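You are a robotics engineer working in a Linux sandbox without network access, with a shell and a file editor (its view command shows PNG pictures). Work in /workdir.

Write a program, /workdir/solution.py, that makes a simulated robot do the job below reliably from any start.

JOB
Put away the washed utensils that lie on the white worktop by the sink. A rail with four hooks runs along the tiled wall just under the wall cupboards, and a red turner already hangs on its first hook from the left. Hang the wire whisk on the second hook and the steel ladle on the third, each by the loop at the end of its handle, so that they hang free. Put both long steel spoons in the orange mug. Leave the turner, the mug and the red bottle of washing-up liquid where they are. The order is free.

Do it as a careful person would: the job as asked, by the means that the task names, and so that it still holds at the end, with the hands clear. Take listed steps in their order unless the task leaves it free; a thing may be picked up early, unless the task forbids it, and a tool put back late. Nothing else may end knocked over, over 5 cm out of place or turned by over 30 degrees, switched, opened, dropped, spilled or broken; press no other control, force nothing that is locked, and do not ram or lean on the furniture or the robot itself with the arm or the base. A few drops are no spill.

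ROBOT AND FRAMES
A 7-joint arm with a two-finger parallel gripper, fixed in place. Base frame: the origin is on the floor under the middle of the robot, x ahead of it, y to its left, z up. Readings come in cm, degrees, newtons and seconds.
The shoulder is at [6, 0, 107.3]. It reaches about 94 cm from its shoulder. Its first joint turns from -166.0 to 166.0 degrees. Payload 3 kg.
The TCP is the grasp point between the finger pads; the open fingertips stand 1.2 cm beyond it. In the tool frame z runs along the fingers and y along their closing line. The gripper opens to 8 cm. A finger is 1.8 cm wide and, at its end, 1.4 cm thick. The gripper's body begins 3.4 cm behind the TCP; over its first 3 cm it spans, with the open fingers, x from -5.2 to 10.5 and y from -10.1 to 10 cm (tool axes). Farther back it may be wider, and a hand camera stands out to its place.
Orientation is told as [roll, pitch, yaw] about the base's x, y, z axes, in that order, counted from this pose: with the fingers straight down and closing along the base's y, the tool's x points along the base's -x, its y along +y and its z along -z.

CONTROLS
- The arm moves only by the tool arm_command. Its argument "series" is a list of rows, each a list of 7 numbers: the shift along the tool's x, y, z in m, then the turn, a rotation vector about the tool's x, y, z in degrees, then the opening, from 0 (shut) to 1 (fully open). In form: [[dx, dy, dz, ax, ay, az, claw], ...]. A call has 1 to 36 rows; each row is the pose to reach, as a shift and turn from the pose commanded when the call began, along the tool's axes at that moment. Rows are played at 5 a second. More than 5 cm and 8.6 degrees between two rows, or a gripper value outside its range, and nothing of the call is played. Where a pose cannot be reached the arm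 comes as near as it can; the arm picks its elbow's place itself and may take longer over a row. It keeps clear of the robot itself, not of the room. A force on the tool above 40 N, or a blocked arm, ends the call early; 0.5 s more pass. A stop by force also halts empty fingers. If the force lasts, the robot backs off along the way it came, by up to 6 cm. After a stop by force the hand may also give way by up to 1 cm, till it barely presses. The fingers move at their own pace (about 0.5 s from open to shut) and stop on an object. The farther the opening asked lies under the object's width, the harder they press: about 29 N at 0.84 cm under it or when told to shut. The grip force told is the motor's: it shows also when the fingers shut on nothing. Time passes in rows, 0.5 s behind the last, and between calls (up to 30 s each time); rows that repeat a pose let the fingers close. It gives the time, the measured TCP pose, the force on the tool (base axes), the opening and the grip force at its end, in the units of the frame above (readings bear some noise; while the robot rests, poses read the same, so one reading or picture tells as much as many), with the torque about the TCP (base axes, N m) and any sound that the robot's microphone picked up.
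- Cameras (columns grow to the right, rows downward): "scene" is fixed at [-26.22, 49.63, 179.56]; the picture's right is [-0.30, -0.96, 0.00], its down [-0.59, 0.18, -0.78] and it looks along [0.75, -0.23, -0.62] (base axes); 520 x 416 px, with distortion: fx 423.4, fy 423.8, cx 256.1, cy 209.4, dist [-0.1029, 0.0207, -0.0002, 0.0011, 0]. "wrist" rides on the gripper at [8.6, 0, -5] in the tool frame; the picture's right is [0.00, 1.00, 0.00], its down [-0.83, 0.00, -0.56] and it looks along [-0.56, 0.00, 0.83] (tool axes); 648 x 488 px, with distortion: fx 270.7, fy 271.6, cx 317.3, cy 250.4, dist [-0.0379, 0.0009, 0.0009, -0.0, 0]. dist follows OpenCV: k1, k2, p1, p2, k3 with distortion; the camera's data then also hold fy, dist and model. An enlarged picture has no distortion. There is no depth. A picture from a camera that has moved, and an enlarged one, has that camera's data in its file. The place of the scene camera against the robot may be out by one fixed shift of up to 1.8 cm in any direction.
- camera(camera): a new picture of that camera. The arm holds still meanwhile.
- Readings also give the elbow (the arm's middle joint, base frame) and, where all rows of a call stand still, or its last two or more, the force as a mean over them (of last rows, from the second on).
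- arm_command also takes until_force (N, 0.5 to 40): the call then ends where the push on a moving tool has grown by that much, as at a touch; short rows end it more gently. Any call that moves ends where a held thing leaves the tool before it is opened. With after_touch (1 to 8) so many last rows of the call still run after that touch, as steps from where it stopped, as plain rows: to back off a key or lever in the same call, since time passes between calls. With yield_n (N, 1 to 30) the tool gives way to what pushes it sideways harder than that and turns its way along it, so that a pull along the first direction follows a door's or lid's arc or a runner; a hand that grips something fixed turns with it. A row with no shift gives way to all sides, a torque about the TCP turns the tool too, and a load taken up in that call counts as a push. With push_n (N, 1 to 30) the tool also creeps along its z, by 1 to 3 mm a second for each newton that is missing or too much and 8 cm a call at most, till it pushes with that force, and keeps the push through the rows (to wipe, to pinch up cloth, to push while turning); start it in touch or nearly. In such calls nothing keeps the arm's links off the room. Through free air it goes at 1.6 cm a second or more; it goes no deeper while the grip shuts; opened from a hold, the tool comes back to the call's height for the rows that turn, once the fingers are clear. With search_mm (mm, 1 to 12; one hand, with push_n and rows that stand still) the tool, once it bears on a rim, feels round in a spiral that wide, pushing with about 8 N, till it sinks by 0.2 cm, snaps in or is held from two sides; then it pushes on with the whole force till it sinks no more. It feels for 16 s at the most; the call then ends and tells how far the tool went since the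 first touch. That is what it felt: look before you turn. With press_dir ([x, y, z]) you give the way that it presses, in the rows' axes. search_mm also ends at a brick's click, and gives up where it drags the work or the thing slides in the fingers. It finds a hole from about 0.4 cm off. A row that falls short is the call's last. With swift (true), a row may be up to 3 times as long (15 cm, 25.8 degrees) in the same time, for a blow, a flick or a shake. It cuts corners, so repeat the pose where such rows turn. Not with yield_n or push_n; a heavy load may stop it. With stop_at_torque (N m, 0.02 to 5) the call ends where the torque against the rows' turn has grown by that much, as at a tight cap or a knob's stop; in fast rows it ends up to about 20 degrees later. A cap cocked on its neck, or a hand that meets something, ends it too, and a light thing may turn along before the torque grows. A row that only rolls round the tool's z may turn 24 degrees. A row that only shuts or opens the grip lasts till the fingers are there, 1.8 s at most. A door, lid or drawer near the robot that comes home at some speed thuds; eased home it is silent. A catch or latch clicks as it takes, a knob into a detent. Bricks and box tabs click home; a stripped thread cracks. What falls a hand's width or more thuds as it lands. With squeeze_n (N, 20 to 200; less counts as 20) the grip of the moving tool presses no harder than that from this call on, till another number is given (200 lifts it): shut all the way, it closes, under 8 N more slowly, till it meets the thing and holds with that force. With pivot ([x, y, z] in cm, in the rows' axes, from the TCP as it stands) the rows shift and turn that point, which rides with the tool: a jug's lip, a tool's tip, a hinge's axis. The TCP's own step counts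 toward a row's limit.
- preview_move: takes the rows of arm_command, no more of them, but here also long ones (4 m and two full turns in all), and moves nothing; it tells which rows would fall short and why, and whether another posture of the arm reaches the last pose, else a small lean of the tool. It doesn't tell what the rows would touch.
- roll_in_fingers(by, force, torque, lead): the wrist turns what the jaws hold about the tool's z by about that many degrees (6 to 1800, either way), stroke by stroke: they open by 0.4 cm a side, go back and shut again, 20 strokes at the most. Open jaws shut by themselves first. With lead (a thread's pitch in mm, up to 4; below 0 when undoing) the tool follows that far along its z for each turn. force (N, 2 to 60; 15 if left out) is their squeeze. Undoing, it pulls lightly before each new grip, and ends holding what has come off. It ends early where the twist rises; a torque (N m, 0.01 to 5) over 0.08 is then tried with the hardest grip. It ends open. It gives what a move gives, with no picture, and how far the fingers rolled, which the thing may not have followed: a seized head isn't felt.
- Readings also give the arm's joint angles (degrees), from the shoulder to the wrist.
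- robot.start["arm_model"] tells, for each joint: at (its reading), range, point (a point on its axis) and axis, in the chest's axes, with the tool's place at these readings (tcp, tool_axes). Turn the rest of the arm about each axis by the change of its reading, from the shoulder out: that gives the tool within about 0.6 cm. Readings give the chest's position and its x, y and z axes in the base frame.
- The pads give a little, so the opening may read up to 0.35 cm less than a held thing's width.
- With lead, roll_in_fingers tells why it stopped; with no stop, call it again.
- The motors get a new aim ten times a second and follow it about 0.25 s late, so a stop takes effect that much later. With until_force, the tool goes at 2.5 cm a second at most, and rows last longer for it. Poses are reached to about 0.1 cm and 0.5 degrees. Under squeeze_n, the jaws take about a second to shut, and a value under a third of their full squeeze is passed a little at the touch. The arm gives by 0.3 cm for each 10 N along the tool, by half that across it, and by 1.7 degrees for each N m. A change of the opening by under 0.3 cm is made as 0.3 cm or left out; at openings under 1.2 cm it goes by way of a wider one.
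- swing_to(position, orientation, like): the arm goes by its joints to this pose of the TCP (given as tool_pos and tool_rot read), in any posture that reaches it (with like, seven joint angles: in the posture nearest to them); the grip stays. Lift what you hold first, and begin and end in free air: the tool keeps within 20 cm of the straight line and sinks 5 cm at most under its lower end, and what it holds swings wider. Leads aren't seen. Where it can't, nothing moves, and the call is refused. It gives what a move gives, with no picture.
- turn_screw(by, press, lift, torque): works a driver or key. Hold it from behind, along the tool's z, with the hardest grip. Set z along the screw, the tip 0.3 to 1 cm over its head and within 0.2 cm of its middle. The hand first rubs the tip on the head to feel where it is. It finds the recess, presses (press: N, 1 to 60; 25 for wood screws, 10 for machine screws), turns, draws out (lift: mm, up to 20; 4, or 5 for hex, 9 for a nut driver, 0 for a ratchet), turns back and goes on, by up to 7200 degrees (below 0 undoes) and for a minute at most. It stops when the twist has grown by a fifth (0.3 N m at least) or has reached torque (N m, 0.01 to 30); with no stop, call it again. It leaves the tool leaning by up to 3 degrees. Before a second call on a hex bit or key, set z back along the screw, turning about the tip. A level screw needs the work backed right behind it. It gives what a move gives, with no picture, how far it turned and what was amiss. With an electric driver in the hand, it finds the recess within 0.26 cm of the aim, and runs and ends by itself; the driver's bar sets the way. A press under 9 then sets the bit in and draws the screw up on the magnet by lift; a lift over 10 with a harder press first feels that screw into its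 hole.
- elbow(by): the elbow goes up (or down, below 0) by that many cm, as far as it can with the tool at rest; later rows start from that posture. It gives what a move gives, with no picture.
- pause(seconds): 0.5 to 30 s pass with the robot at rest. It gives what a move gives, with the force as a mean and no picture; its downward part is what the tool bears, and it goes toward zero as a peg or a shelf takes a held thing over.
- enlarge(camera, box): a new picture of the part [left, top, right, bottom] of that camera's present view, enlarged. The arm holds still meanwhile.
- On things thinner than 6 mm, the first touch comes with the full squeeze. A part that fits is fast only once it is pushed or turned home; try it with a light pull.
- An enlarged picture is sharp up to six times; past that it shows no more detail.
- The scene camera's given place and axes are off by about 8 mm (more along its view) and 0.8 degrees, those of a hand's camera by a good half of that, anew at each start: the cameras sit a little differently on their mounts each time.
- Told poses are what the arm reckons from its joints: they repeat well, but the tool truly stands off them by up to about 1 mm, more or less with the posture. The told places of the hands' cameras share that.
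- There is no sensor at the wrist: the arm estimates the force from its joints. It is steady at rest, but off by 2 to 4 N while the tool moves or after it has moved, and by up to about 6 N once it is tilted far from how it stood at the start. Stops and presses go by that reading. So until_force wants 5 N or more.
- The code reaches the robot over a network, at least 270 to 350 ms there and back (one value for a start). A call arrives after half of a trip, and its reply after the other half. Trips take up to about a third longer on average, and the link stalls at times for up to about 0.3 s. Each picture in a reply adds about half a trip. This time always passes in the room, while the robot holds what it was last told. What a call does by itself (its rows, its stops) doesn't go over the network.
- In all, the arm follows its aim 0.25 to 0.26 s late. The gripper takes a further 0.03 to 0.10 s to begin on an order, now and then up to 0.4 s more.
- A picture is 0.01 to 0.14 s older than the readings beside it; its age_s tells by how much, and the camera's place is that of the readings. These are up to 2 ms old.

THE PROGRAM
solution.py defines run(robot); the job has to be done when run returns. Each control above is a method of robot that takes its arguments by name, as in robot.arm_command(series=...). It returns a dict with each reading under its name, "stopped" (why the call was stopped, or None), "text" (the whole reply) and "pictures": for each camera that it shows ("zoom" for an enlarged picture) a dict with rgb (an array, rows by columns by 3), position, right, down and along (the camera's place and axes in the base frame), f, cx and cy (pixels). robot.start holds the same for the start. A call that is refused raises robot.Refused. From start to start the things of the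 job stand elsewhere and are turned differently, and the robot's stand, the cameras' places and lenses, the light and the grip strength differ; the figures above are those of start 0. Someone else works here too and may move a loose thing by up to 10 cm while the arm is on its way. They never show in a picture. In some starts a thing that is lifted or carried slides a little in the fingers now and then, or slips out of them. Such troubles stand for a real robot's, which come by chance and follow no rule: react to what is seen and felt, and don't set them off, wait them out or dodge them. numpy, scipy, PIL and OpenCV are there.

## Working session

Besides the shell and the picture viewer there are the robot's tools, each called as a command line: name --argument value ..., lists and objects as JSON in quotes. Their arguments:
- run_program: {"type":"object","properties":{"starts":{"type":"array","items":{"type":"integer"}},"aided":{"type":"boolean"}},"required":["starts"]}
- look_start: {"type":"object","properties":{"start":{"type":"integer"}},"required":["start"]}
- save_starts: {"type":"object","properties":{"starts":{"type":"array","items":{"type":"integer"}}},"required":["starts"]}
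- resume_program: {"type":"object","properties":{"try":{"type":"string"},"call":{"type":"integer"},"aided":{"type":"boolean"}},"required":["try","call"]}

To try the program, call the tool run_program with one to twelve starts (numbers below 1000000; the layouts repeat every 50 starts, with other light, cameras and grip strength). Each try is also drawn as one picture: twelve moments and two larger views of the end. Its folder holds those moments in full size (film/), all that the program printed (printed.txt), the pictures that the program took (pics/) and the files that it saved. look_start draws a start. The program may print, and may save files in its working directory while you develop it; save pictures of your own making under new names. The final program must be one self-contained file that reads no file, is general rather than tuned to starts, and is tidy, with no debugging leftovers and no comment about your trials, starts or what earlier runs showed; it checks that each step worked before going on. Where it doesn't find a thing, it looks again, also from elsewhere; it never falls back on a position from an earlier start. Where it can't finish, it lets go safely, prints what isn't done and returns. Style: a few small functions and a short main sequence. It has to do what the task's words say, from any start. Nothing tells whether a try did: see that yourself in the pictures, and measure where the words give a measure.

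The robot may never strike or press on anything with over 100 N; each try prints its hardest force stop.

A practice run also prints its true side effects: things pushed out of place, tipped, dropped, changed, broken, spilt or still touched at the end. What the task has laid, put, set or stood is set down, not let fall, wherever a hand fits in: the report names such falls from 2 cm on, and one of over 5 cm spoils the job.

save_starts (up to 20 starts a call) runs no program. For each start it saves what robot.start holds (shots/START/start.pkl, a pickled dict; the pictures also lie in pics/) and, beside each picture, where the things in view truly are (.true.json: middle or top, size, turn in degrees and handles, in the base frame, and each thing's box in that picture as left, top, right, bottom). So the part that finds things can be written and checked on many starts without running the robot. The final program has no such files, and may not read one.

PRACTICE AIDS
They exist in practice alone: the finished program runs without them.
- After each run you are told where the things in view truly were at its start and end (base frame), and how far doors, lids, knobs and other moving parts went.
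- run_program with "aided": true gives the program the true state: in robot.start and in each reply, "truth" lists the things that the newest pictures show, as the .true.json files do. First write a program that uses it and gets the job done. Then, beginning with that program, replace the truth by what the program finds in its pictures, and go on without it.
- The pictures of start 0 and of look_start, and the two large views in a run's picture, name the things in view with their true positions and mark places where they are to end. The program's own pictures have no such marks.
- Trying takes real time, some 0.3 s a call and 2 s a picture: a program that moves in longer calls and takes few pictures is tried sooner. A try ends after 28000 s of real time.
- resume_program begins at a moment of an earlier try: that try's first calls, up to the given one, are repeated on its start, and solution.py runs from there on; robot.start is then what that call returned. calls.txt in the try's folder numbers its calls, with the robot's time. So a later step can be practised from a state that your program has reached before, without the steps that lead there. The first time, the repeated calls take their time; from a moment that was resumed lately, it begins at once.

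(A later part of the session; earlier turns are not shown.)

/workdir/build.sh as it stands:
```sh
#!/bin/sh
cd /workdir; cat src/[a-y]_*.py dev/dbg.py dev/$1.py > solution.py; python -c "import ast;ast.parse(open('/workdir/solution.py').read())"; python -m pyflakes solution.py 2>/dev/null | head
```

```bash
cd /workdir && cat src/c_arm.py src/d_view.py
```

```text
# ---------------------------------------------------------------- moving

NO_BALLS = np.zeros((0, 4))
OVER_THINGS = WORKTOP + 9                              # between places the hand keeps above all that lies about


class Arm:
    """The robot, with what is known of the room round it."""

    def __init__(self, robot):
        self.robot = robot
        self.base = np.eye(4)                          # the robot's place in the kitchen
        self.mount = np.eye(4)                         # the hand camera's true place, seen from its told one
        self.clutter = {}                              # balls round each loose thing, by name
        self.load = NO_BALLS                           # balls round the held thing, in the tool's frame
        self.reading = robot.start
        self.told = self.measured()                    # the pose last commanded, in the robot's frame
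        self.opening = min(8.0, self.width)

    def measured(self):
        axes = Rotation.from_euler("xyz", self.reading["tool_rot"], degrees=True).as_matrix() @ FINGERS_DOWN
        return pose(self.reading["tool_pos"], axes)

    tool = property(lambda self: self.base @ self.measured())
    aim = property(lambda self: self.base @ self.told)
    joints = property(lambda self: np.array(self.reading["joint angles"], float))
    width = property(lambda self: self.reading["gripper_width"])

    def gap(self, balls, boxes=FURNITURE):
        """For n sets of balls, the room that each leaves."""
        around = np.vstack([carry_balls(self.base, STAND_BALLS[4:]), *self.clutter.values()])
        return np.minimum(gap_to_boxes(balls, boxes), gap_to_balls(balls, around))

    def hand_room(self, tools, opening=None):
        """For n poses of the tool, the room round the hand and its load.  Only the fingers may touch the worktop."""
        fingers = np.vstack([finger_balls(self.opening if opening is None else opening), self.load])
        return np.minimum(self.gap(placed(tools, HAND_BALLS)), self.gap(placed(tools, fingers), FURNITURE[2:]) + 0.3)

    def room(self, joints, opening=None, above=0):
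        """For n postures, the room round the arm, its hand and its load; the last two also keep above a height."""
        links = link_poses(self.base, joints)
        limbs = {k: placed(links[:, k], balls) for k, balls in ARM_BALLS.items()}
        hand, load = placed(links[:, 7], np.vstack([HAND_BALLS, finger_balls(self.opening)])), placed(links[:, 7], self.load)
        trunk = np.concatenate([limbs[2], placed(np.tile(self.base, (len(links), 1, 1)), STAND_BALLS[:4])], 1)
        return np.min([self.hand_room(links[:, 7], opening), self.gap(np.concatenate([*limbs.values()], 1)),
                       gap_to_balls(np.concatenate([limbs[5], hand], 1), trunk) - 1,
                       gap_to_balls(load, np.concatenate([trunk, limbs[3], limbs[4]], 1)),
                       np.concatenate([hand, load], 1).dot([0, 0, 1, -1]).min(1) - above], 0)

    def ranked(self, tools, costs, opening=None):
        """The numbers of those poses that are free and within reach, the cheapest and most comfortable first."""
        tools = np.array(tools)
        wrist = tools[:, :3, 3] - WRIST_TO_TCP * tools[:, :3, 2] - carry(self.base, SHOULDER)
        reach = np.hypot((wrist * tools[:, :3, 2]).sum(1), np.linalg.norm(np.cross(wrist, tools[:, :3, 2]), axis=1) - LINKS[6][0])
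        room = self.hand_room(tools, opening)
        costs = costs + 2 * np.exp(-np.maximum(room, 0)) + np.exp((np.minimum(reach, 72) - 70) / 2)
        return [k for k in np.argsort(costs) if room[k] > 0.4 and reach[k] < 70.8]

    def plan(self, ways, opening=None):
        """The first of the ways that the arm can follow, as its number and the best posture to begin it in."""
        for number, way in enumerate(ways):
            poses = [T for A, B in zip(way, way[1:]) for T in glide(A, B, 3, 10)]
            if self.hand_room(np.array([way[0], *poses]), opening).min() < 0.3:
                continue
            starts = self.postures(way[0])
            paths = [self.follow(joints, poses) for joints in starts[self.room(starts, opening) > 0.3][:12]] if len(starts) else []
            paths = [path for path in paths if path is not None and self.room(path, opening).min() > 0.3]
            paths = [(self.strain(path).max() + np.exp(2 - self.room(path, opening).min()) / 4, path[0]) for path in paths]
            if paths:
                return number, min(paths, key=lambda path: path[0] + np.abs(path[1] - self.joints).mean() / 100)[1]
        raise Failed("the arm can't get there")

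    def postures(self, goal, count=60):
        """Postures that put the tool at the goal, the handiest first."""
        seeds = RANDOM.uniform(LOWEST, HIGHEST, (count, 7))
        reach = carry(np.linalg.inv(self.base), goal[:3, 3]) - SHOULDER
        seeds[:, :3] = RANDOM.normal((np.degrees(np.arctan2(reach[1], reach[0])), 10, 0), (35, 30, 45), (count, 3))
        seeds[0] = self.joints
        joints, there = solve_joints(self.base, goal, np.clip(seeds, LOWEST, HIGHEST))
        joints = joints[there]
        return joints[np.argsort(self.strain(joints) + np.abs(joints - self.joints).mean(1) / 100)]

    def strain(self, joints):
        """How near postures are to the joints' limits, to a straight wrist and to a dropped elbow."""
        slack = np.minimum(joints - LOWEST, HIGHEST - joints)
        elbow = link_poses(self.base, joints)[:, 3, 2, 3]
        return np.exp(-slack / 8).sum(1) + np.exp(-(joints[:, 5] / 12) ** 2) / 2 + (140 - elbow) / 25

    def follow(self, joints, poses):
        """The postures that a posture passes through along the poses, or None where it can't."""
        path = [joints]
        for goal in poses:
            joints, there = solve_joints(self.base, goal, path[-1])
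            if not there[0] or np.abs(joints[0] - path[-1]).max() > 35:
                return None
            path.append(joints[0])

    def route(self, goal):
        """Postures on a free way from the present one to the goal, by two random trees that grow together."""
        ends = np.array([self.joints, goal])
        at_ends = self.room(ends, above=OVER_THINGS)

        def free(a, b):
            line = np.linspace(a, b, int(np.abs(b - a).max() / 2) + 2)
            from_ends = np.abs(line[:, None] - ends).max(2)
            return (self.room(line, above=OVER_THINGS) > np.minimum(3, (at_ends - 0.3 + from_ends / 12).min(1))).all()

        trees = [[[ends[0]]], [[ends[1]]]]
        for attempt in range(1500):
            spread = min(attempt * 2, 70)
            sample = np.clip(ends[0] + RANDOM.random() * (ends[1] - ends[0]) + RANDOM.normal(0, spread, 7), LOWEST, HIGHEST)
            grown = []
            for tree in trees:
                branch = min(tree, key=lambda way: np.linalg.norm(way[-1] - sample))
                for node in (sample, branch[-1] + 20 * unit(sample - branch[-1] + 1e-9)):
                    if free(branch[-1], node):
                        tree.append(branch + [node])
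                        grown += [tree[-1]] * (node is sample)
                        break
            if len(grown) == 2:
                way = grown[0] + grown[1][-2::-1]
                short = [0]
                while short[-1] < len(way) - 1:
                    short.append(next(k for k in range(len(way) - 1, short[-1], -1)
                                      if k == short[-1] + 1 or free(way[short[-1]], way[k])))
                return [way[k] for k in short]
        raise Failed("no free way for the arm")

    def swing(self, start, goal, depth=0):
        """Go straight in the joints, in pieces that the robot will take as they are."""
        path = link_poses(np.eye(4), np.linspace(start, goal, 9))[:, 7]
        places = path[:, :3, 3]
        bulge = np.linalg.norm(places - np.linspace(places[0], places[-1], 9), axis=1).max()
        if bulge < 10 and places[:, 2].min() > places[[0, -1], 2].min() - 3:
            angles = Rotation.from_matrix(path[-1, :3, :3] @ FINGERS_DOWN).as_euler("xyz", degrees=True)
            try:
                self.reading = self.robot.swing_to(position=places[-1].tolist(), orientation=angles.tolist(), like=goal.tolist())
                return self.arrived(path[-1])
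            except self.robot.Refused as refusal:
                if depth > 2:
                    raise Failed(f"the arm refused a way: {refusal}")
        self.swing(start, (start + goal) / 2, depth + 1)
        self.swing((start + goal) / 2, goal, depth + 1)

    def arrived(self, told, may_stop=False):
        off = as_six(between(told, self.measured()))
        short = np.linalg.norm(off[:3]) > 0.8 or np.linalg.norm(off[3:]) > 4
        self.told = self.measured() if self.reading["stopped"] or short else told
        if (self.reading["stopped"] or short) and not may_stop:
            raise Failed(f"the arm stopped: {self.reading['stopped'] or 'short of its aim'}")

    def travel(self, goal):
        way = self.route(goal)
        for start, end in zip(way, way[1:]):
            self.swing(start, end)

    def move(self, *poses, step=4.0, swivel=8.0, openings=(), **options):
        """Take the tool through the poses in straight lines, then the fingers through the openings."""
        rows = [(T, self.opening) for A, B in zip((self.aim, *poses), poses) for T in glide(A, B, step, swivel)]
        rows += [(poses[-1] if poses else self.aim, opening) for opening in openings]
        self.opening = rows[-1][1]
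        for k in range(0, len(rows), 36):
            series = [[*(as_six(between(self.aim, T)) / (100, 100, 100, 1, 1, 1)), opening / 8] for T, opening in rows[k:k + 36]]
            self.reading = self.robot.arm_command(series=np.array(series).tolist(), **options)
            self.arrived(between(self.base, rows[k:k + 36][-1][0]), "until_force" in options)
            if self.reading["stopped"]:
                break

    def look(self, points=None, margin=1.0):
        """A picture from the hand camera, enlarged round the points if any are given."""
        if points is None:
            return View(self, self.robot.camera(camera="wrist")["pictures"]["wrist"])
        start = self.robot.start["pictures"]["wrist"]
        size = np.array(start["rgb"].shape[1::-1])
        seen = carry(np.linalg.inv(self.tool @ self.lens), np.atleast_2d(points))
        pixels = start["f"] * seen[:, :2] / seen[:, 2:] + (start["cx"], start["cy"])
        half = np.ptp(pixels, axis=0) / 2 + margin * start["f"] / seen[:, 2].min()
        half = size * np.clip((half / size).max(), 1 / 12, 0.499)
        middle = np.clip((pixels.max(0) + pixels.min(0)) / 2, half, size - half)
        box = np.r_[middle - half, middle + half].round().astype(int).tolist()
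        return View(self, self.robot.enlarge(camera="wrist", box=box)["pictures"]["zoom"])

    @property
    def lens(self):
        """The hand camera's pose in the tool's frame."""
        start = self.robot.start
        axes = Rotation.from_euler("xyz", start["tool_rot"], degrees=True).as_matrix() @ FINGERS_DOWN
        return between(pose(start["tool_pos"], axes), camera_pose(start["pictures"]["wrist"])) @ self.mount

    def face(self, target, eyes, rolls=range(0, 360, 30)):
        """Go where the hand camera looks at the target from the first of the eyes that it can get to."""
        for eye in eyes:
            along = unit(np.subtract(target, eye))
            right = unit(np.cross(along, Z + 0.01 * X))
            upright = pose(eye, np.c_[right, np.cross(along, right), along])
            joints = np.vstack([self.postures(upright @ turn(Z, roll) @ turn(X, -12) @ np.linalg.inv(self.lens), 8) for roll in rolls])
            joints = joints[self.room(joints, above=OVER_THINGS) > 2] if len(joints) else joints
            if len(joints):
                return self.travel(joints[np.argmin(self.strain(joints) + np.abs(joints - self.joints).mean(1) / 25)])
        raise Failed("no free place to look from")


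# ---------------------------------------------------------------- seeing

def camera_pose(picture):
    axes = np.column_stack([picture[k] for k in ("right", "down", "along")])
    return pose(picture["position"], Rotation.from_matrix(axes).as_matrix())


class View:
    """A picture from the hand camera, without distortion and with the hand itself masked out."""

    def __init__(self, arm, picture):
        self.arm, self.told, self.tool, self.cache = arm, camera_pose(picture), arm.measured(), {}
        self.riding = False
        self.focal = np.array([picture["f"], picture.get("fy", picture["f"])])
        self.centre = np.array([picture["cx"], picture["cy"]])
        self.rgb = np.ascontiguousarray(picture["rgb"])
        if "dist" in picture:
            K = np.r_[np.c_[np.diag(self.focal), self.centre], [Z]]
            self.rgb = cv2.undistort(self.rgb, K, np.array(picture["dist"], float))
        self.shade = np.log(self.rgb.mean(2, dtype=np.float32) + 12)
        self.mask = np.ones(self.shade.shape, np.uint8)
        self.hide(carry_balls(arm.tool, np.vstack([finger_balls(arm.width), ball_row((0, -9, -5, 2), (0, 9, -5, 2), 19)])))

    @property
    def pose(self):
        return (np.linalg.inv(self.tool) if self.riding else self.arm.base) @ self.told @ self.arm.mount

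    def in_hand(self):
        """The same view in the tool's frame, for what the hand holds."""
        twin = copy.copy(self)
        twin.riding = True
        return twin

    def in_colour(self):
        """The same view with orange for dark."""
        twin, logs = copy.copy(self), np.log(self.rgb.astype(np.float32) + 12)
        twin.shade, twin.cache = (logs[..., 2] - logs[..., 0]) / 2, {}
        return twin

    def hide(self, balls):
        """Leave out what these balls cover."""
        self.mask, self.cache = self.mask.copy(), {}
        for pixel, depth, radius in zip(*self.project(balls[:, :3]), balls[:, 3]):
            if depth > 1:
                cv2.circle(self.mask, tuple(pixel.astype(int)), int((radius + 0.5) * self.focal[0] / depth), 0, -1)

    def project(self, points):
        """Pixels and depths of points."""
        seen = carry(np.linalg.inv(self.pose), points)
        return self.focal * seen[..., :2] / np.maximum(seen[..., 2:], 0.01) + self.centre, seen[..., 2]

    def sample(self, image, points):
        """What an image that goes with this view holds at a 2-D array of points; 0 out of view."""
        pixels = np.clip(self.project(points)[0], -9, 9999).astype(np.float32)
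        return cv2.remap(image, pixels, None, cv2.INTER_LINEAR)

    def shows(self, points):
        """The share of the points that are in view."""
        return self.sample(self.mask, np.reshape(points, (1, -1, 3))).mean()

    def slopes(self, blur):
        """The gradient of the brightness, measured against the contrast nearby."""
        if blur not in self.cache:
            slope = np.dstack([ndimage.gaussian_filter(self.shade, blur, order) for order in ((0, 1), (1, 0))]) * blur
            nearby = np.sqrt(ndimage.gaussian_filter((slope ** 2).sum(2), 3 * blur))
            self.cache[blur] = slope * (self.mask / (nearby + 0.012))[..., None]
        return self.cache[blur]

    def flat_slopes(self, grid):
        """The direction of the brightness's gradient on a level grid."""
        slope = np.dstack([ndimage.gaussian_filter(self.sample(self.shade, grid), 0.8, order) for order in ((1, 0), (0, 1))])
        return slope * cv2.erode(self.sample(self.mask, grid), np.ones((5, 5)))[..., None] / (np.linalg.norm(slope, axis=2, keepdims=True) + 0.025)

    def edge_fit(self, outline, poses, blur, flipped):
        """How well each point of an outline lies on an edge, for each of n poses: n x points.

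        A row of an outline is a point on a rod's axis, the rod's direction, and its radius, whose sign picks the
        side.  The thing should be darker than its ground; the reverse counts by the factor 'flipped'."""
        seen = (np.linalg.inv(self.pose) @ poses).astype(np.float32)
        axes, outline = seen[:, :3, :3].transpose(0, 2, 1), outline.astype(np.float32)
        points = outline[:, :3] @ axes + seen[:, None, :3, 3]
        across = np.cross(outline[:, 3:6] @ axes, points)
        across /= np.linalg.norm(across, axis=2, keepdims=True) + 1e-6
        points += across * outline[:, 6:]
        pixels = self.focal * points[..., :2] / np.maximum(points[..., 2:], 0.01) + self.centre
        slope = cv2.remap(self.slopes(blur), np.clip(pixels, -9, 9999).astype(np.float32), None, cv2.INTER_LINEAR)
        outward = across[..., :2] * np.sign(outline[:, 6:]) / (np.linalg.norm(across[..., :2], axis=2, keepdims=True) + 1e-6)
        rise = (slope * outward).sum(2)
        skew = np.abs(slope[..., 0] * outward[..., 1] - slope[..., 1] * outward[..., 0])
        return np.maximum(rise, -flipped * rise) - skew


def edge(*corners, spacing=0.4):
    """The outline of an edge through the corners, with the darker side on its right as seen from above."""
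    return rod(*[(*corner, 1e-4) for corner in corners], spacing=spacing, sides=(1,))


def rod(*corners, spacing=0.4, sides=(1, -1)):
    """The outline of a round rod through the corners (x, y, z, radius)."""
    corners = np.array(corners, float)
    run = np.r_[0, np.cumsum(np.linalg.norm(np.diff(corners[:, :3], axis=0), axis=1))]
    knots = np.linspace(0, run[-1], int(run[-1] / spacing) + 2)
    line = np.column_stack([np.interp(knots, run, column) for column in corners.T])
    middle, direction = (line[1:] + line[:-1]) / 2, unit(np.diff(line[:, :3], axis=0))
    return np.vstack([np.c_[middle[:, :3], direction, side * middle[:, 3]] for side in sides])


def moved(T, outline):
    return np.c_[carry(T, outline[:, :3]), outline[:, 3:6] @ T[:3, :3].T, outline[:, 6]]


def arc(radius_x, radius_y, first=360, last=0, count=17):
    angles = np.radians(np.linspace(first, last, count))
    return np.c_[radius_x * np.cos(angles), radius_y * np.sin(angles), np.zeros(count)]


def match(views, outline, poses, blur, flipped=0.5):
    return np.mean([view.edge_fit(outline, poses, blur, flipped).mean(1) for view in views], 0)


def fit(views, outline, start, spread, blurs, flipped=0.5, count=120):
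    """The pose near the start, spread by so much along and about its own axes, at which an outline matches best."""
    spread = np.asarray(spread, float)
    mean, scatter = np.zeros(6), np.eye(6)
    for blur in blurs:
        for _ in range(6):
            draws = RANDOM.multivariate_normal(mean, scatter, count)
            draws[0] = mean
            poses = np.tile(np.eye(4), (count, 1, 1))
            poses[:, :3, 3] = draws[:, :3] * spread[:3]
            poses[:, :3, :3] = Rotation.from_rotvec(draws[:, 3:] * spread[3:], degrees=True).as_matrix()
            scores = match(views, outline, start @ poses, blur, flipped) - 0.002 * (draws ** 2).sum(1)
            best = draws[np.argsort(-scores)[:count // 8]]
            scatter = 0.15 * scatter + (best - mean).T @ (best - mean) / len(best)
            mean = best.mean(0)
    found = start @ nudge(mean * spread)
    return found, match(views, outline, found[None], blurs[-1], flipped)[0]


def flat_grid(corners, height, cell):
    xs, ys = (np.arange(low, high, cell) for low, high in zip(*corners))
    return np.stack(np.meshgrid(xs, ys, [height], indexing="ij"), -1)[:, :, 0]


def search(slopes, grid, outline, yaws, count):
    """The likeliest poses of a flat outline, given the slopes of the brightness on a level grid."""
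    cell = grid[1, 0, 0] - grid[0, 0, 0]
    reach = int(np.linalg.norm(outline[:, :2], axis=1).max() / cell + np.abs(outline[:, 6]).max() / cell) + 2
    best, best_yaw = np.zeros(grid.shape[:2]), np.zeros(grid.shape[:2])
    for yaw in yaws:
        turned = moved(turn(Z, yaw), outline)
        outward = np.cross(Z, turned[:, 3:6])
        cells = ((turned[:, :3] + outward * outline[:, 6:]) / cell).round().astype(int) + reach
        stencil = np.zeros((2 * reach + 1, 2 * reach + 1, 3), np.float32)
        stencil[cells[:, 0], cells[:, 1]] = outward * np.sign(outline[:, 6:])
        scores = sum(cv2.filter2D(slopes[..., k], -1, stencil[..., k], borderType=cv2.BORDER_CONSTANT) for k in (0, 1))
        scores /= np.count_nonzero(stencil.any(2))
        best_yaw[scores > best] = yaw
        best = np.maximum(best, scores)
    found = []
    for _ in range(count):
        j, i = cv2.minMaxLoc(best)[3]
        found.append(pose(grid[i, j]) @ turn(Z, best_yaw[i, j]))
        cv2.circle(best, (j, i), 8, 0, -1)
    return found
```

```bash
cd /workdir && cat src/e_kitchen.py src/f_things.py src/g_survey.py src/h_pick.py dev/ex6.py dev/dbg.py
```

```text
# ---------------------------------------------------------------- the camera's seat and the kitchen's place

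PAD = np.array([(0.865, 4.15, 0.92), (0.865, 4.92, 0.92), (0.865, 4.94, -0.6), (0.865, 4.83, -0.6), (-0.865, 4.83, -0.6), (-0.865, 4, -0.6)])
PADS_OUTLINE = np.vstack([edge(*PAD, spacing=0.06), edge(*PAD[::-1] * (1, -1, 1), spacing=0.06)])
KITCHEN_OUTLINE = np.vstack([
    edge((FRONT, 60, WORKTOP), (FRONT, RIGHT_END, WORKTOP), (-26, RIGHT_END, WORKTOP), spacing=2),
    edge(*[(SINK[i], SINK[j], WORKTOP + 0.1) for i, j in ((1, 2), (0, 2), (0, 3), (1, 3))], spacing=1.5),
    edge((-24.5, -67, WORKTOP), (-24.5, -45, WORKTOP), spacing=1.5),
    edge((-37.3, -86, WORKTOP), (-37.3, -74, WORKTOP), spacing=1.5)])


def calibrate(arm, views):
    """Find how the hand camera truly sits, from where it sees the pads of the open fingers."""
    views = [view.in_hand() for view in views]
    for view in views:
        view.mask, view.cache = np.ones_like(view.mask), {}
    along = pose(axes=arm.lens[:3, :3])
    pads, _ = fit(views, moved(np.linalg.inv(along), PADS_OUTLINE), along, (0.35, 0.35, 0.5, 0, 0, 0.6), (6, 3, 1.5, 1), flipped=0)
    arm.mount = arm.mount @ between(arm.lens, along @ between(pads, arm.lens))


def find_kitchen(views):
    """The kitchen's pose in the robot's frame, by the edges of the worktop and of the sink, and how well they match."""
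    grid = flat_grid(((-20, -130), (130, 130)), WORKTOP, 1)
    slopes = sum(view.flat_slopes(grid) for view in views)
    middle = pose((-45, -20, WORKTOP))
    guesses = search(slopes, grid, moved(np.linalg.inv(middle), KITCHEN_OUTLINE), np.arange(-60, 150, 1.5), 6)
    return max((refine_kitchen(views, guess @ np.linalg.inv(middle)) for guess in guesses), key=lambda found: found[1])


def refine_kitchen(views, guess):
    middle = pose((-45, -20, 0))
    outline = KITCHEN_OUTLINE - np.r_[middle[:3, 3], np.zeros(4)]
    found, score = fit(views, outline, guess @ middle, (0.8, 0.8, 0, 0, 0, 0.8), (2.5, 1.2), flipped=0)
    return found @ np.linalg.inv(middle), score



# ---------------------------------------------------------------- the things

class Kind:
    """A kind of thing.  Its origin is at the end of its handle, and its x axis points out of that end."""

    def __init__(self, outline, balls, height, pitch, end=None, width=None):
        self.outline, self.balls = np.vstack(outline), np.vstack(balls)
        self.height, self.lying = WORKTOP + height, turn(Y, pitch)
        self.end, self.width = end and np.vstack(end), width     # the finer outline of that end; the width where it is gripped


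def strip(*corners, spacing=0.4):
    """The outline of a flat strip, given the corners of its left edge with x growing."""
    return np.vstack([edge(*corners, spacing=spacing), edge(*np.array(corners[::-1]) * (1, -1, 1), spacing=spacing)])


WHISK = Kind([rod((-11.3, 0, 0, 1.03), (-1, 0, 0, 1.03)), edge((-0.8, 0.9, 0), (-0.8, -0.9, 0), spacing=0.15),
              rod((-26.3, 0, 0, 2.35), (-24, 0, 0, 2.75), (-22, 0, 0, 2.55), (-20, 0, 0, 2.1), (-16, 0, 0, 1.15), (-12, 0, 0, 0.6), spacing=0.6)],
             [ball_row((-3, 0, 0, 1.1), (-16, 0, 0, 1.1), 8), ball_row((-19, 0, 0, 2), (-25, 0, 0, 3.2), 4)], 0.98, 4.1,
             [rod((-0.6, 0, -0.43, 0.1), *np.c_[carry(turn(X, 90), arc(0.5, 0.5, -90, 90, 9)), np.full(9, 0.1)], (-0.6, 0, 0.43, 0.1), spacing=0.06),
              rod((-6, 0, 0, 1.04), (-1.1, 0, 0, 1.04), spacing=0.12)], 2.08)
LADLE = Kind([strip((-22, 0.5, 1.1), (-17.4, 0.53, 0.9), (-13.4, 0.62, 0.87), (-9.4, 0.7, 0.87), (-5.4, 0.84, 0.87), (-2.4, 0.97, 0.87), (0.3, 1.02, 0.87)),
              edge((0.9, 0.9, 0.4), (0.9, -0.9, 0.4), spacing=0.15), rod((-27.8, 0, 5.1, 3.7), (-25.5, 0, 5.45, 4.1), spacing=0.2)],
             [ball_row((-3, 0, 0.9, 1), (-24, 0, 1.2, 1), 12), carry_balls(pose((-27, 0, 5.3)) @ turn(Y, 82), np.c_[arc(2.3, 2.3, count=7), np.full(7, 2.3)])], 1.6, -5.3,
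             [strip((-7.4, 0.77, 0.87), (-5.4, 0.84, 0.87), (-2.4, 0.97, 0.87), (-0.1, 1.02, 0.87), spacing=0.1),
              rod((0, 0.8, 0, 1.05), (0, -0.8, 0, 1.05), spacing=0.04, sides=(1,))], 1.42)
SPOON = Kind([strip((-15.8, 0.29, 0), (0, 0.46, 0), spacing=0.5), moved(pose((-18.35, 0, 0)), edge(*arc(2.58, 1.98, 345, 15), spacing=0.3)),
              edge((0, 0.46, 0), (0, -0.46, 0), spacing=0.15)],
             [ball_row((-0.4, 0, 0, 0.5), (-15.4, 0, 0, 0.5), 16), np.c_[arc(1.8, 1.2, count=9) - (18.35, 0, 0), np.full(9, 0.8)]], 0.3, 1.2,
             [strip((-3, 0.43, 0), (0, 0.46, 0), spacing=0.06), edge((0, 0.46, 0), (0, -0.46, 0), spacing=0.03)], 0.82)
MUG_HANDLE = np.array([(4.2, 0, -1.5, 0.55), (6.4, 0, -1.5, 0.55), (7.3, 0, -2.6, 0.55), (7.2, 0, -5, 0.55), (6, 0, -6.6, 0.55), (4.2, 0, -7, 0.55)])
MUG = Kind([rod(*np.c_[arc(3.82, 3.82, count=25), np.full(25, 0.2)]), rod((0, 0, -8, 3.9), (0, 0, -0.5, 4)), rod(*MUG_HANDLE, spacing=0.25)],
           [np.c_[arc(3.3, 3.3, count=13) - (0, 0, z), np.full(13, 1)] for z in (0.8, 2.8, 4.8, 6.8)] + [MUG_HANDLE + (0, 0, 0, 0.4)], 9.2, 0)
SINK_BOX = [(SINK[0], SINK[2], 0), (SINK[1], SINK[3], 99)]
WORK_AREA = ((FRONT - 12, RIGHT_END - 6), (WALL - 1, 0))


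def settle(views, kind, guess, spread=1.0):
    """The pose near the guess in which a thing lies on the worktop, and how well it matches there."""
    middle = pose(kind.outline[:, :3].mean(0) * (1, 1, 0))
    level = pose((*guess[:2, 3], kind.height)) @ turn(Z, heading(guess[:3, 0]))
    blurs = [blur for blur in (8, 4, 2) if blur < spread * 0.6 * views[0].focal[0] / views[0].project(guess[:3, 3])[1]] + [1.1]
    found, score = fit(views, moved(between(middle, kind.lying), kind.outline), level @ middle, np.array([0.8, 0.4, 0, 0, 0, 2.5]) * spread, blurs)
    return found @ between(middle, kind.lying), score


def spot(views, kind):
    """The pose in which a thing of this kind most likely lies on the worktop, and how well it matches."""
    grid = flat_grid(WORK_AREA, kind.height + np.median(carry(kind.lying, kind.outline[:, :3])[:, 2]), 0.35)
    bare = gap_to_boxes(np.dstack([grid, np.ones(grid.shape[:2])])[:, :, None], np.r_[FURNITURE[2:], [SINK_BOX]]) > 0
    found = []
    for view in views:
        for guess in search(view.flat_slopes(grid) * bare[..., None], grid, kind.outline, range(0, 360, 3), 3):
            place, _ = settle([view], kind, guess)
            scores = [match([other], kind.outline, place[None], 1.1)[0] / max(other.shows(carry(place, kind.outline[:, :3])), 0.6) for other in views]
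            found.append((place, np.mean(sorted(scores)[-2:])))
    return max(found, key=lambda one: one[1])


def heading(v):
    return np.degrees(np.arctan2(v[1], v[0]))


# ---------------------------------------------------------------- taking stock

KINDS = {"mug": MUG, "ladle": LADLE, "first spoon": SPOON, "second spoon": SPOON, "whisk": WHISK}
STATIONS = [(-35, -18), (-38, -45), (-44, -68)]


def get_bearings(arm):
    """Find the kitchen, turning the hand on the spot until the worktop is in view."""
    views, found = [], []
    for swivel in (0, -70, -70, 210):
        if swivel:
            arm.move(arm.aim @ turn(Z, swivel / 2), arm.aim @ turn(Z, swivel))
        views.append(arm.look())
        calibrate(arm, views)
        found.append(find_kitchen(views[-1:]))
        if found[-1][1] > 0.55:
            break
    kitchen, score = max(found, key=lambda one: one[1])
    if score < 0.4:
        raise Failed("the worktop is not in view")
    arm.base = np.linalg.inv(kitchen)


def look_down(arm, spot, height, aside=0 * X):
    """Go where the camera looks down at a spot on the worktop, from as nearly above it as the arm can."""
    spot = np.r_[spot[:2], WORKTOP]
    home = unit(np.r_[(carry(arm.base, SHOULDER) - spot)[:2], 0])
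    arm.face(spot, [spot + aside + back * home + (height - back / 4) * Z for back in range(0, 40, 5)])


def survey(arm, names):
    """Look over the whole worktop, and give the poses of those of the named things that are seen to lie there."""
    views = []
    for station in STATIONS:
        look_down(arm, station, 42, (max(-12, -52 - station[0]), 3, 0))
        views.append(arm.look())
    calibrate(arm, views)
    arm.base = np.linalg.inv(refine_kitchen(views, np.eye(4))[0]) @ arm.base
    places = {}
    for name in sorted(names, key=list(KINDS).index):
        kind = KINDS[name]
        place, score = spot([view.in_colour() for view in views] if kind is MUG else views, kind)
        arm.clutter.pop(name, None)
        if score > 0.5:
            places[name], arm.clutter[name] = place, carry_balls(place, kind.balls)
            for view in views:
                view.hide(arm.clutter[name])
    return places


# ---------------------------------------------------------------- picking up and laying down

HOVER = pose((0, 0, -12))
FINGERTIPS = np.array(list(itertools.product((-0.9, 0.9), (-1, 1), [1.2])))


def grip(along, slant, roll, height=0.0, swivel=0.0):
    """The tool's pose on a handle, so far from its end, with the camera on the end's side."""
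    return pose((-along, 0, height)) @ turn(Z, swivel) @ turn(X, 180 + roll) @ turn(Y, slant) @ pose((0, 0, -0.6))


def grips(kind, place):
    """Ways to take a thing that lies in this pose, with their costs."""
    if kind is WHISK:
        roll = roll_of(place)
        return [(abs(along - 8) + abs(lean - roll) / 5, grip(along, 20, lean - roll)) for along in (7, 8) for lean in (-14, -7, 0, 7, 14)]
    if kind is LADLE:
        return [(abs(along - 8.5) + abs(lean + 15) / 5, grip(along, 22, lean, 0.87)) for along in (7.5, 8.5) for lean in (-15, -8, 0)]
    return [(abs(along - 5) / 3 + abs(swivel) / 10 - slant / 10, grip(along, slant - 1.2, 0, -1, swivel))
            for along in (3, 4, 5, 6, 7) for slant in (0, -10) for swivel in (-15, 0, 15)]


def roll_of(place):
    """By how much a thing is rolled about its handle, from -90 to 90."""
    return np.degrees(np.arctan(place[2, 1] / place[2, 2]))


def on_top(tool, opening):
    """The pose, raised as far as the fingertips need to clear the worktop."""
    lowest = carry(tool, FINGERTIPS * (1, opening / 2 + 1.3, 1))[:, 2].min()
    return pose(max(0, WORKTOP + 0.04 - lowest) * Z) @ tool


def plan_grip(arm, name, place):
    """The handiest grip on a thing, as a pose on the thing, and the posture from which to come down to it."""
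    kind = KINDS[name]
    costs, tools = zip(*[(cost, on_top(place @ hold, kind.width + 1.2)) for cost, hold in grips(kind, place)])
    own = arm.clutter.pop(name)
    try:
        order = arm.ranked(tools, costs, kind.width + 1.2)
        number, joints = arm.plan([[tools[k] @ HOVER, tools[k]] for k in order], kind.width + 1.2)
    finally:
        arm.clutter[name] = own
    return between(place, tools[order[number]]), joints


def look_closely(arm, name, place, spread=1.0):
    """Where a thing lies now, as seen from here, after a guess."""
    kind = KINDS[name]
    view = arm.look(carry(place, kind.outline[:, :3]), 2 * spread)
    view = view.in_colour() if kind is MUG else view
    found, score = settle([view], kind, place, spread)
    score /= max(view.shows(carry(found, kind.outline[:, :3])), 0.4)
    note("close", name, score, found[:2, 3] - place[:2, 3], view.index)
    if score < 0.4:
        raise Failed(f"the {name} is no longer where it was seen")
    found = found @ turn(X, roll_of(place))
    arm.clutter[name] = carry_balls(found, kind.balls)
    return found


def find_loop(arm, place):
    """The whisk's pose with its loop in the x-z plane, from a look at the loop from each side."""
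    views = []
    for side in (-1, 1):
        look_down(arm, place[:3, 3], 20, carry(place, (-3, side * 11, 0)) * (1, 1, 0) - place[:3, 3] * (1, 1, 0))
        if not views:
            place = look_closely(arm, "whisk", place, 1.5)
        views.append(arm.look(carry(place, [(0.5, 0, 0), (-3, 0, 0)]), 1.5))
    place = fit(views, WHISK.end, place, (0.2, 0.15, 0.15, 20, 0.5, 1), (6, 3))[0]
    place, score = max((fit(views, WHISK.end, place @ turn(X, roll), (0.1, 0.05, 0.05, 10, 0.3, 0.5), (3, 1.5)) for roll in range(0, 180, 36)),
                       key=lambda found: found[1])
    note("loop", score, place[:3, 3], roll_of(place), view_ids(views))
    if score < 0.35:
        raise Failed("the whisk's loop can't be made out")
    return place @ turn(X, 180 * (place[2, 2] < 0))


def see_held(arm, name, held, views, spread=1.0):
    """The pose of the held thing in the tool's frame, after a guess."""
    kind = KINDS[name]
    if arm.width < kind.width - 0.5:
        arm.load = NO_BALLS
        raise Failed(f"the {name} has slipped out of the fingers")
    blurs = (16, 8, 4, 2) if spread > 0.5 else (4, 2)
    found, score = fit([view.in_hand() for view in views], kind.end, held, np.array([0.5, 0.06, 0.25, 4, 3, 0.5]) * spread, blurs, flipped=0.8)
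    note("held", name, score, as_six(between(held, found)), arm.width, view_ids(views))
    arm.load = carry_balls(found, kind.balls[kind.balls[:, 0] < -5])
    return found


def look_at_held(arm, name, held):
    return arm.look(carry(arm.tool @ held, KINDS[name].end[:, :3]), 0.8)


def pick(arm, name, place):
    """Lift a thing off the worktop; gives its pose in the tool's frame."""
    kind = KINDS[name]
    if kind is WHISK:
        place = find_loop(arm, place)
    hold, joints = plan_grip(arm, name, place)
    arm.travel(joints)
    place = look_closely(arm, name, place)
    opening = kind.width + 1.2
    tool = on_top(place @ hold, opening)
    arm.opening = opening
    arm.move(tool @ HOVER, tool @ pose(-3 * Z))
    arm.move(tool, step=1, until_force=12)
    note("down", as_six(between(tool, arm.tool)), arm.reading["ft_force"], arm.reading["stopped"])
    arm.move(openings=(0, 0, 0))
    note("grip", arm.width, arm.reading["grip_force"], arm.reading["ft_force"])
    held = between(arm.tool, place)
    del arm.clutter[name]
    arm.move(pose(2 * Z) @ tool, step=0.7)
    arm.move(pose(13 * Z) @ tool, step=2)
    return see_held(arm, name, held, [look_at_held(arm, name, held)]), place


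def lay_down(arm, name, held, place):
    """Lay the held thing on the worktop in this pose and take the hand away."""
    kind = KINDS[name]
    tool = on_top(place @ np.linalg.inv(held), kind.width + 0.8)
    arm.travel(arm.plan([[pose(13 * Z) @ tool, tool]])[1])
    arm.move(pose(3 * Z) @ tool)
    arm.move(tool, step=0.5, until_force=8)
    arm.move(openings=[kind.width + 0.8] * 3)
    arm.load = NO_BALLS
    arm.move(arm.aim @ HOVER, openings=[8])
    arm.clutter[name] = carry_balls(place, kind.balls)
def run(robot):
    import traceback
    arm=Arm(robot); get_bearings(arm); places=survey(arm,KINDS)
    for n,T in places.items(): note(n,T[:3,3],heading(T[:3,0]))
    for name in ('whisk','ladle','first spoon','second spoon'):
        try:
            held,place=pick(arm,name,places[name]); arm.look(); truth_of(name)
            lay_down(arm,name,held,place)
        except Failed as e:
            note(traceback.format_exc()); arm.move(openings=[8])

import pickle, time
np.set_printoptions(precision=2,suppress=True,linewidth=200)
_N=[0]; TAG=['']
_vinit=View.__init__
def _view_init(self,arm,picture):
    _vinit(self,arm,picture)
    p=dict(picture); p['rgb']=cv2.imencode('.png',np.ascontiguousarray(picture['rgb']))[1]
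    r={k:v for k,v in arm.reading.items() if k not in('pictures',)}
    if _N[0]==0:
        s=dict(arm.robot.start); s['pictures']={'wrist':dict(s['pictures']['wrist'])}; pickle.dump(s,open('start.pkl','wb'))
    import sys
    f=sys._getframe(1); names=[]
    while f is not None and len(names)<3:
        if f.f_code.co_name not in('look','<listcomp>','<genexpr>','_w'): names.append(f.f_code.co_name)
        f=f.f_back
    self.index=_N[0]
    pickle.dump(dict(pic=p,reading=r,base=arm.base,mount=arm.mount,tag=TAG[0] or names[0]),open('view%03d.pkl'%_N[0],'wb')); _N[0]+=1
View.__init__=_view_init
_T0=time.time(); _ARM=[None]
_ainit=Arm.__init__
def _arm_init(self,robot): _ainit(self,robot); _ARM[0]=self
Arm.__init__=_arm_init
def note(*a):
    import sys
    f=lambda x: '%.2f'%x if isinstance(x,(float,np.floating)) else str(np.array(x)) if isinstance(x,(list,tuple)) else str(x)
    with open('log.txt','a') as o: o.write('[%.0f/%.0f] '%(_ARM[0].reading['time_s'],time.time()-_T0)+' '.join(map(f,a))+'\n')
def view_ids(views): return [v.index for v in views]
_FITS=[]; _fit=fit
def fit(views,outline,start,*a,**k):
    T,sc=_fit(views,outline,start,*a,**k)
    import sys
    pickle.dump(dict(ids=view_ids(views),riding=views[0].riding,outline=outline,start=start,T=T,score=sc,base=_ARM[0].base,mount=_ARM[0].mount,by=sys._getframe(1).f_code.co_name,a=a,k=k),open('fits.pkl','ab'))
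    return T,sc
def truth_of(name):
    for t in _ARM[0].reading.get('truth',[]):
        if name.split()[-1] in t['name']: note('   truth',t['name'],carry(_ARM[0].base,t.get('centre',t.get('top'))),t['yaw'],t.get('tilt'))
```

```bash
cd /workdir && ./build.sh ex6 && cat dev/env.py dev/show.py dev/mont.py dev/t_grasp.py dev/t_plan.py
```

```text
import sys,glob,pickle,json,time,types
sys.path.insert(0,'/workdir/dev')
from mont import mont
for _f in sorted(glob.glob('/workdir/src/[a-y]_*.py')): exec(compile(open(_f).read(),_f,'exec'))
np.set_printoptions(precision=2,suppress=True,linewidth=200)
def L(f): return pickle.load(open(f,'rb'))
def things0(s):
    T={}
    for c in ('scene','wrist'):
        for t in json.load(open(f'/workdir/shots/{s}/pics/000_{c}.true.json'))['things']:
            T[(t['name'],tuple(t.get('centre',[0])))]=t
    return list(T.values())
def true_kitchen(ts):
    for t in ts:
        if 'hook' in t['name'] and 'top' in t:
            K=pose((*t['top'][:2],0))@turn(Z,t['yaw']+90)
            return K@pose(10*Y) if 'third' in t['name'] else K
def fake_arm(start): return Arm(types.SimpleNamespace(start=start))
def draw(view,outline,T,im=None,col=(0,255,0),rad=1):
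    im=view.rgb.copy() if im is None else im
    P=carry(T,outline[:,:3]); t=outline[:,3:6]@T[:3,:3].T
    P=P+unit(np.cross(t,P-view.pose[:3,3]))*outline[:,6:]
    for p in view.project(P)[0]:
        if np.abs(p).max()<3000: cv2.circle(im,(int(p[0]*16),int(p[1]*16)),int(rad*16),col,-1,cv2.LINE_AA,4)
    return im
def load_run(d):
    arm=fake_arm(L(d+'/start.pkl')); vs=[]
    for f in sorted(glob.glob(d+'/view*.pkl')):
        r=L(f); p=r['pic']; p['rgb']=cv2.imdecode(p['rgb'],1); arm.reading=r['reading']; arm.base=r['base']; arm.mount=r['mount']
        v=View(arm,p); v.tag=r['tag']; v.reading=r['reading']; v.base0=r['base']; v.mount0=r['mount']; vs.append(v)
    return arm,vs
def rectv(view,T,xr,yr,ppc=60,gain=1,grid=1):
    xs=np.arange(xr[0],xr[1],1/ppc); ys=np.arange(yr[1],yr[0],-1/ppc)
    P=carry(T,np.stack([*np.meshgrid(xs,ys),np.zeros((len(ys),len(xs)))],-1))
    im=np.clip(view.sample(view.rgb,P)*float(gain),0,255).astype(np.uint8); ov=im.copy()
    if grid:
      for x in np.arange(np.ceil(xr[0]/grid)*grid,xr[1],grid):
        A=int(round((x-xr[0])*ppc)); cv2.line(ov,(A,0),(A,im.shape[0]),(0,255,255),1)
        for o in (im,ov): cv2.putText(o,'%g'%x,(A+2,12),0,.4,(255,0,0),1)
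      for y in np.arange(np.ceil(yr[0]/grid)*grid,yr[1],grid):
        B=int(round((yr[1]-y)*ppc)); cv2.line(ov,(0,B),(im.shape[1],B),(0,255,255),1)
        for o in (im,ov): cv2.putText(o,'%g'%y,(2,B-2),0,.4,(255,0,0),1)
    return cv2.addWeighted(im,.7,ov,.3,0)
from env import *
d=sys.argv[1]; arm,vs=load_run(d); idx=[int(a) for a in sys.argv[4:]] or range(len(vs))
mont([vs[i].rgb for i in idx],'/workdir/v/a.png',int(sys.argv[2]),int(sys.argv[3]),labels=[f'{i} {vs[i].tag}' for i in idx])
import sys,pickle,numpy as np,cv2
from PIL import Image
def load(f):
    return pickle.load(open(f,'rb'))['rgb'] if f.endswith('.pkl') else np.array(Image.open(f).convert('RGB'))
def mont(ims,out,cols=3,w=640,h=None,labels=None):
    h=h or int(w*ims[0].shape[0]/ims[0].shape[1]); rows=(len(ims)+cols-1)//cols
    M=np.zeros((rows*h,cols*w,3),np.uint8)
    for i,im in enumerate(ims):
        if im.ndim==2: im=np.dstack([im]*3)
        s=min(w/im.shape[1],h/im.shape[0]); im=cv2.resize(np.ascontiguousarray(im),None,fx=s,fy=s,interpolation=cv2.INTER_AREA if s<1 else cv2.INTER_CUBIC)[:h,:w]
        if labels: im=cv2.putText(im.copy(),str(labels[i]),(4,14),0,.5,(255,255,0),1)
        M[i//cols*h:i//cols*h+im.shape[0],i%cols*w:i%cols*w+im.shape[1]]=im
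    Image.fromarray(M).save(out)
if __name__=='__main__':
    mont([load(f) for f in sys.argv[4:]],sys.argv[1],int(sys.argv[2]),int(sys.argv[3]))
from t_find import *
B=L('bases.pkl')
def setup(s):
    arm=fake_arm(L(f'/workdir/shots/{s}/start.pkl')); arm.base=B[s]; P={}; ts=things0(s); K=true_kitchen(ts)
    if K is not None: arm.base=np.linalg.inv(K)
    for t in ts:
        if t['name'] in KINDS:
            n=t['name'] if 'spoon' not in t['name'] else 'first spoon' if 'first spoon' not in P else 'second spoon'
            k=KINDS[t['name']][0]; T=truth_pose(arm.base,t); T[2,3]=k.height; P[n]=T@k.lying
        if t['name']=='mug': P['mug']=arm.base@pose((*t['centre'][:2],100.2))@turn(Z,t['yaw'])@pose((-1.95,0,0))
    KK={"mug": MUG, "ladle": LADLE, "first spoon": SPOON, "second spoon": SPOON, "whisk": WHISK}
    arm.clutter={n:carry_balls(T,KK[n].balls) for n,T in P.items()}
    return arm,P
if __name__=='__main__':
  for s in range(40):
    arm,P=setup(s); out=f'{s} {len(P)}'
    for n in ('first spoon','second spoon'):
        if n not in P: continue
        own=arm.clutter.pop(n); other=[k for k in arm.clutter if 'spoon' in k]
        for k in ('whisk','ladle'): arm.clutter.pop(k,None)
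        res=[]
        for yaws in ((0,),(-20,20)):
            tools=np.array([P[n]@pose((-d,0,0))@turn(Z,yw)@turn(X,180)@turn(Y,90-b)@pose((0,0,-.9)) for d in (2.5,4,5.5,7) for b in (90,100) for yw in yaws])
            res.append(arm.hand_room(tools,2.2).max())
        arm.clutter[n]=own; out+=' | %s yaw %4.0f room %.1f %.1f'%(P[n][:2,3],heading(P[n][:3,0]),*res)+(' <<<' if res[0]<.5 else '')
    print(out)
from t_grasp import *
print([j['range'] for j in L('/workdir/shots/0/start.pkl')['arm_model']['joints']] if 'joints' in L('/workdir/shots/0/start.pkl')['arm_model'] else L('/workdir/shots/0/start.pkl')['arm_model'])
for s in range(40):
    arm,P=setup(s); out=''
    for n in ('whisk','ladle','first spoon','second spoon'):
        try:
            hold,q=plan_grip(arm,n,P[n]@turn(X,18*(n=='whisk'))); out+=' | %s %.1f %.0f s%.1f'%(n[:3],hold[0,3],np.degrees(np.arcsin(-hold[2,1])),arm.strain(q[None])[0]); del arm.clutter[n]
        except Failed as e: out+=f' | {n[:3]} FAIL {P[n][:2,3]} {heading(P[n][:3,0]):.0f}'
    print(s,out)
```

run_program --starts '[0,1,6]' --aided true

```text
start 0: the program ran to its end; ended at 128 s after 49 calls; force stops 0; side effects: none; picture: runs/009_start0/film.png
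truly, at the start (base frame, cm): long spoon middle [64.1, -4.2, 91.2], turned 153.0 degrees; mug middle [74.0, -10.1, 95.6], turned -126.0 degrees; whisk middle [47.9, 41.2, 93.7], turned -130.0 degrees; ladle middle [45.3, 25.5, 95.4], turned -135.0 degrees; long spoon middle [51.9, 2.8, 91.2], turned 112.0 degrees
truly, at the end (base frame, cm): long spoon middle [63.6, -4.1, 91.2], turned 153.0 degrees; mug middle [74.0, -10.1, 95.6], turned -126.0 degrees; whisk middle [48.9, 44.3, 93.7], turned -135.0 degrees; ladle middle [45.3, 25.5, 95.4], turned -135.0 degrees; long spoon middle [51.9, 2.8, 91.2], turned 112.0 degrees; food waste dryer start key middle [74.5, 13.0, 98.0], slid to -0.0 (shut 0.0, open 0.2); food waste dryer stop key middle [78.0, 9.5, 98.0], slid to -0.0 (shut 0.0, open 0.2); food waste dryer middle [84.1, 19.1, 101.0], turned -45.0 degrees; waste dryer lid middle [84.0, 19.0, 113.8], turned to -0.0 degrees (shut 0.0, open 95.0); purifier temperature dial middle [80.5, -10.7, 122.5], turned to -0.0 degrees (shut 0.0, open 120.0); purifier full cup key middle [86.7, -15.8, 122.0], slid to -0.0 (shut 0.0, open 0.2); washing-up liquid middle [78.5, 38.9, 102.2], turned -45.0 degrees; purifier half cup key middle [86.7, -15.8, 125.0], slid to -0.0 (shut 0.0, open 0.2)
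truly, parts that move: purifier temperature dial turns from 0 (shut) to 120 (open) degrees: -0 at the start, -0 to -0 on the way, -0 at the end; waste dryer lid turns from 0 (shut) to 95 (open) degrees: -0 at the start, -0 to -0 on the way, -0 at the end; food waste dryer start key slides from 0 (shut) to 2 (open) mm: -0 at the start, -0 to -0 on the way, -0 at the end; purifier half cup key slides from 0 (shut) to 2 (open) mm: -0 at the start, -0 to -0 on the way, -0 at the end; purifier full cup key slides from 0 (shut) to 2 (open) mm: -0 at the start, -0 to -0 on the way, -0 at the end; food waste dryer stop key slides from 0 (shut) to 2 (open) mm: -0 at the start, -0 to -0 on the way, -0 at the end; hot water unlock key slides from 0 (shut) to 2 (open) mm: -0 at the start, -0 to -0 on the way, -0 at the end; tap spout turns from 0 (shut) to 60 (open) degrees: 0 at the start, 0 to 0 on the way, 0 at the end

start 1: the program ran to its end; ended at 103 s after 47 calls; force stops 0; side effects: none; picture: runs/009_start1/film.png
truly, at the start (base frame, cm): long spoon middle [34.2, 15.7, 91.2], turned -142.0 degrees; mug middle [50.8, 3.8, 95.6], turned -140.0 degrees; whisk middle [23.3, 47.4, 93.7], turned -135.0 degrees; ladle middle [31.1, 39.6, 95.4], turned -135.0 degrees; long spoon middle [42.6, 28.4, 91.2], turned -143.0 degrees
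truly, at the end (base frame, cm): long spoon middle [35.2, 16.9, 91.2], turned -127.0 degrees; mug middle [50.8, 3.8, 95.6], turned -140.0 degrees; whisk middle [23.3, 47.5, 93.7], turned -135.0 degrees; ladle middle [33.7, 38.6, 95.0], turned -136.0 degrees; long spoon middle [43.0, 28.4, 91.2], turned -142.0 degrees; food waste dryer start key middle [60.4, 27.1, 98.0], slid to -0.0 (shut 0.0, open 0.2); food waste dryer middle [70.0, 33.2, 101.0], turned -45.0 degrees; waste dryer lid middle [69.8, 33.1, 113.8], turned to -0.0 degrees (shut 0.0, open 95.0); purifier temperature dial middle [66.4, 3.5, 122.5], turned to -0.0 degrees (shut 0.0, open 120.0)
truly, parts that move: purifier half cup key slides from 0 (shut) to 2 (open) mm: -0 at the start, -0 to -0 on the way, -0 at the end; purifier full cup key slides from 0 (shut) to 2 (open) mm: -0 at the start, -0 to -0 on the way, -0 at the end; waste dryer lid turns from 0 (shut) to 95 (open) degrees: -0 at the start, -0 to -0 on the way, -0 at the end; hot water unlock key slides from 0 (shut) to 2 (open) mm: -0 at the start, -0 to -0 on the way, -0 at the end; food waste dryer start key slides from 0 (shut) to 2 (open) mm: -0 at the start, -0 to -0 on the way, -0 at the end; food waste dryer stop key slides from 0 (shut) to 2 (open) mm: -0 at the start, -0 to -0 on the way, -0 at the end; purifier temperature dial turns from 0 (shut) to 120 (open) degrees: -0 at the start, -0 to -0 on the way, -0 at the end; left kitchen cupboard door turns from 0 (shut) to 94 (open) degrees: 0 at the start, 0 to 0 on the way, 0 at the end

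start 6: the program crashed; ended at 12 s after 8 calls; force stops 0; side effects: none; picture: runs/009_start6/film.png
truly, at the start (base frame, cm): long spoon middle [44.3, 1.6, 91.2], turned 163.0 degrees; mug middle [60.8, -17.2, 95.6], turned 142.0 degrees; whisk middle [30.4, 33.2, 93.7], turned -135.0 degrees; ladle middle [38.2, 25.5, 95.4], turned -135.0 degrees; third utensil rail hook top [54.1, 61.2, 142.5], turned -45.0 degrees; long spoon middle [55.8, 16.3, 91.2], turned -150.0 degrees
truly, at the end (base frame, cm): long spoon middle [44.3, 1.6, 91.2], turned 163.0 degrees; mug middle [60.8, -17.2, 95.6], turned 142.0 degrees; ladle middle [38.2, 25.5, 95.4], turned -135.0 degrees; long spoon middle [55.8, 16.3, 91.2], turned -150.0 degrees; purifier temperature dial middle [73.5, -10.7, 122.5], turned to -0.0 degrees (shut 0.0, open 120.0); purifier half cup key middle [79.7, -15.8, 125.0], slid to -0.0 (shut 0.0, open 0.2); purifier full cup key middle [79.7, -15.8, 122.0], slid to -0.0 (shut 0.0, open 0.2); hot water unlock key middle [79.7, -15.8, 119.0], slid to -0.0 (shut 0.0, open 0.2); food waste dryer stop key middle [71.0, 9.4, 98.0], slid to -0.0 (shut 0.0, open 0.2); food waste dryer start key middle [67.4, 13.0, 98.0], slid to -0.0 (shut 0.0, open 0.2)
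truly, parts that move: purifier temperature dial turns from 0 (shut) to 120 (open) degrees: -0 at the start, -0 to -0 on the way, -0 at the end; purifier half cup key slides from 0 (shut) to 2 (open) mm: -0 at the start, -0 to -0 on the way, -0 at the end; purifier full cup key slides from 0 (shut) to 2 (open) mm: -0 at the start, -0 to -0 on the way, -0 at the end; waste dryer lid turns from 0 (shut) to 95 (open) degrees: -0 at the start, -0 to -0 on the way, -0 at the end; food waste dryer start key slides from 0 (shut) to 2 (open) mm: -0 at the start, -0 to -0 on the way, -0 at the end; hot water unlock key slides from 0 (shut) to 2 (open) mm: -0 at the start, -0 to -0 on the way, -0 at the end; food waste dryer stop key slides from 0 (shut) to 2 (open) mm: -0 at the start, -0 to -0 on the way, -0 at the end
Traceback (most recent call last):
  File "solution.py", line 865, in run
    held,place=pick(arm,name,places[name]); arm.look(); truth_of(name)
                             ~~~~~~^^^^^^
KeyError: 'whisk'
```

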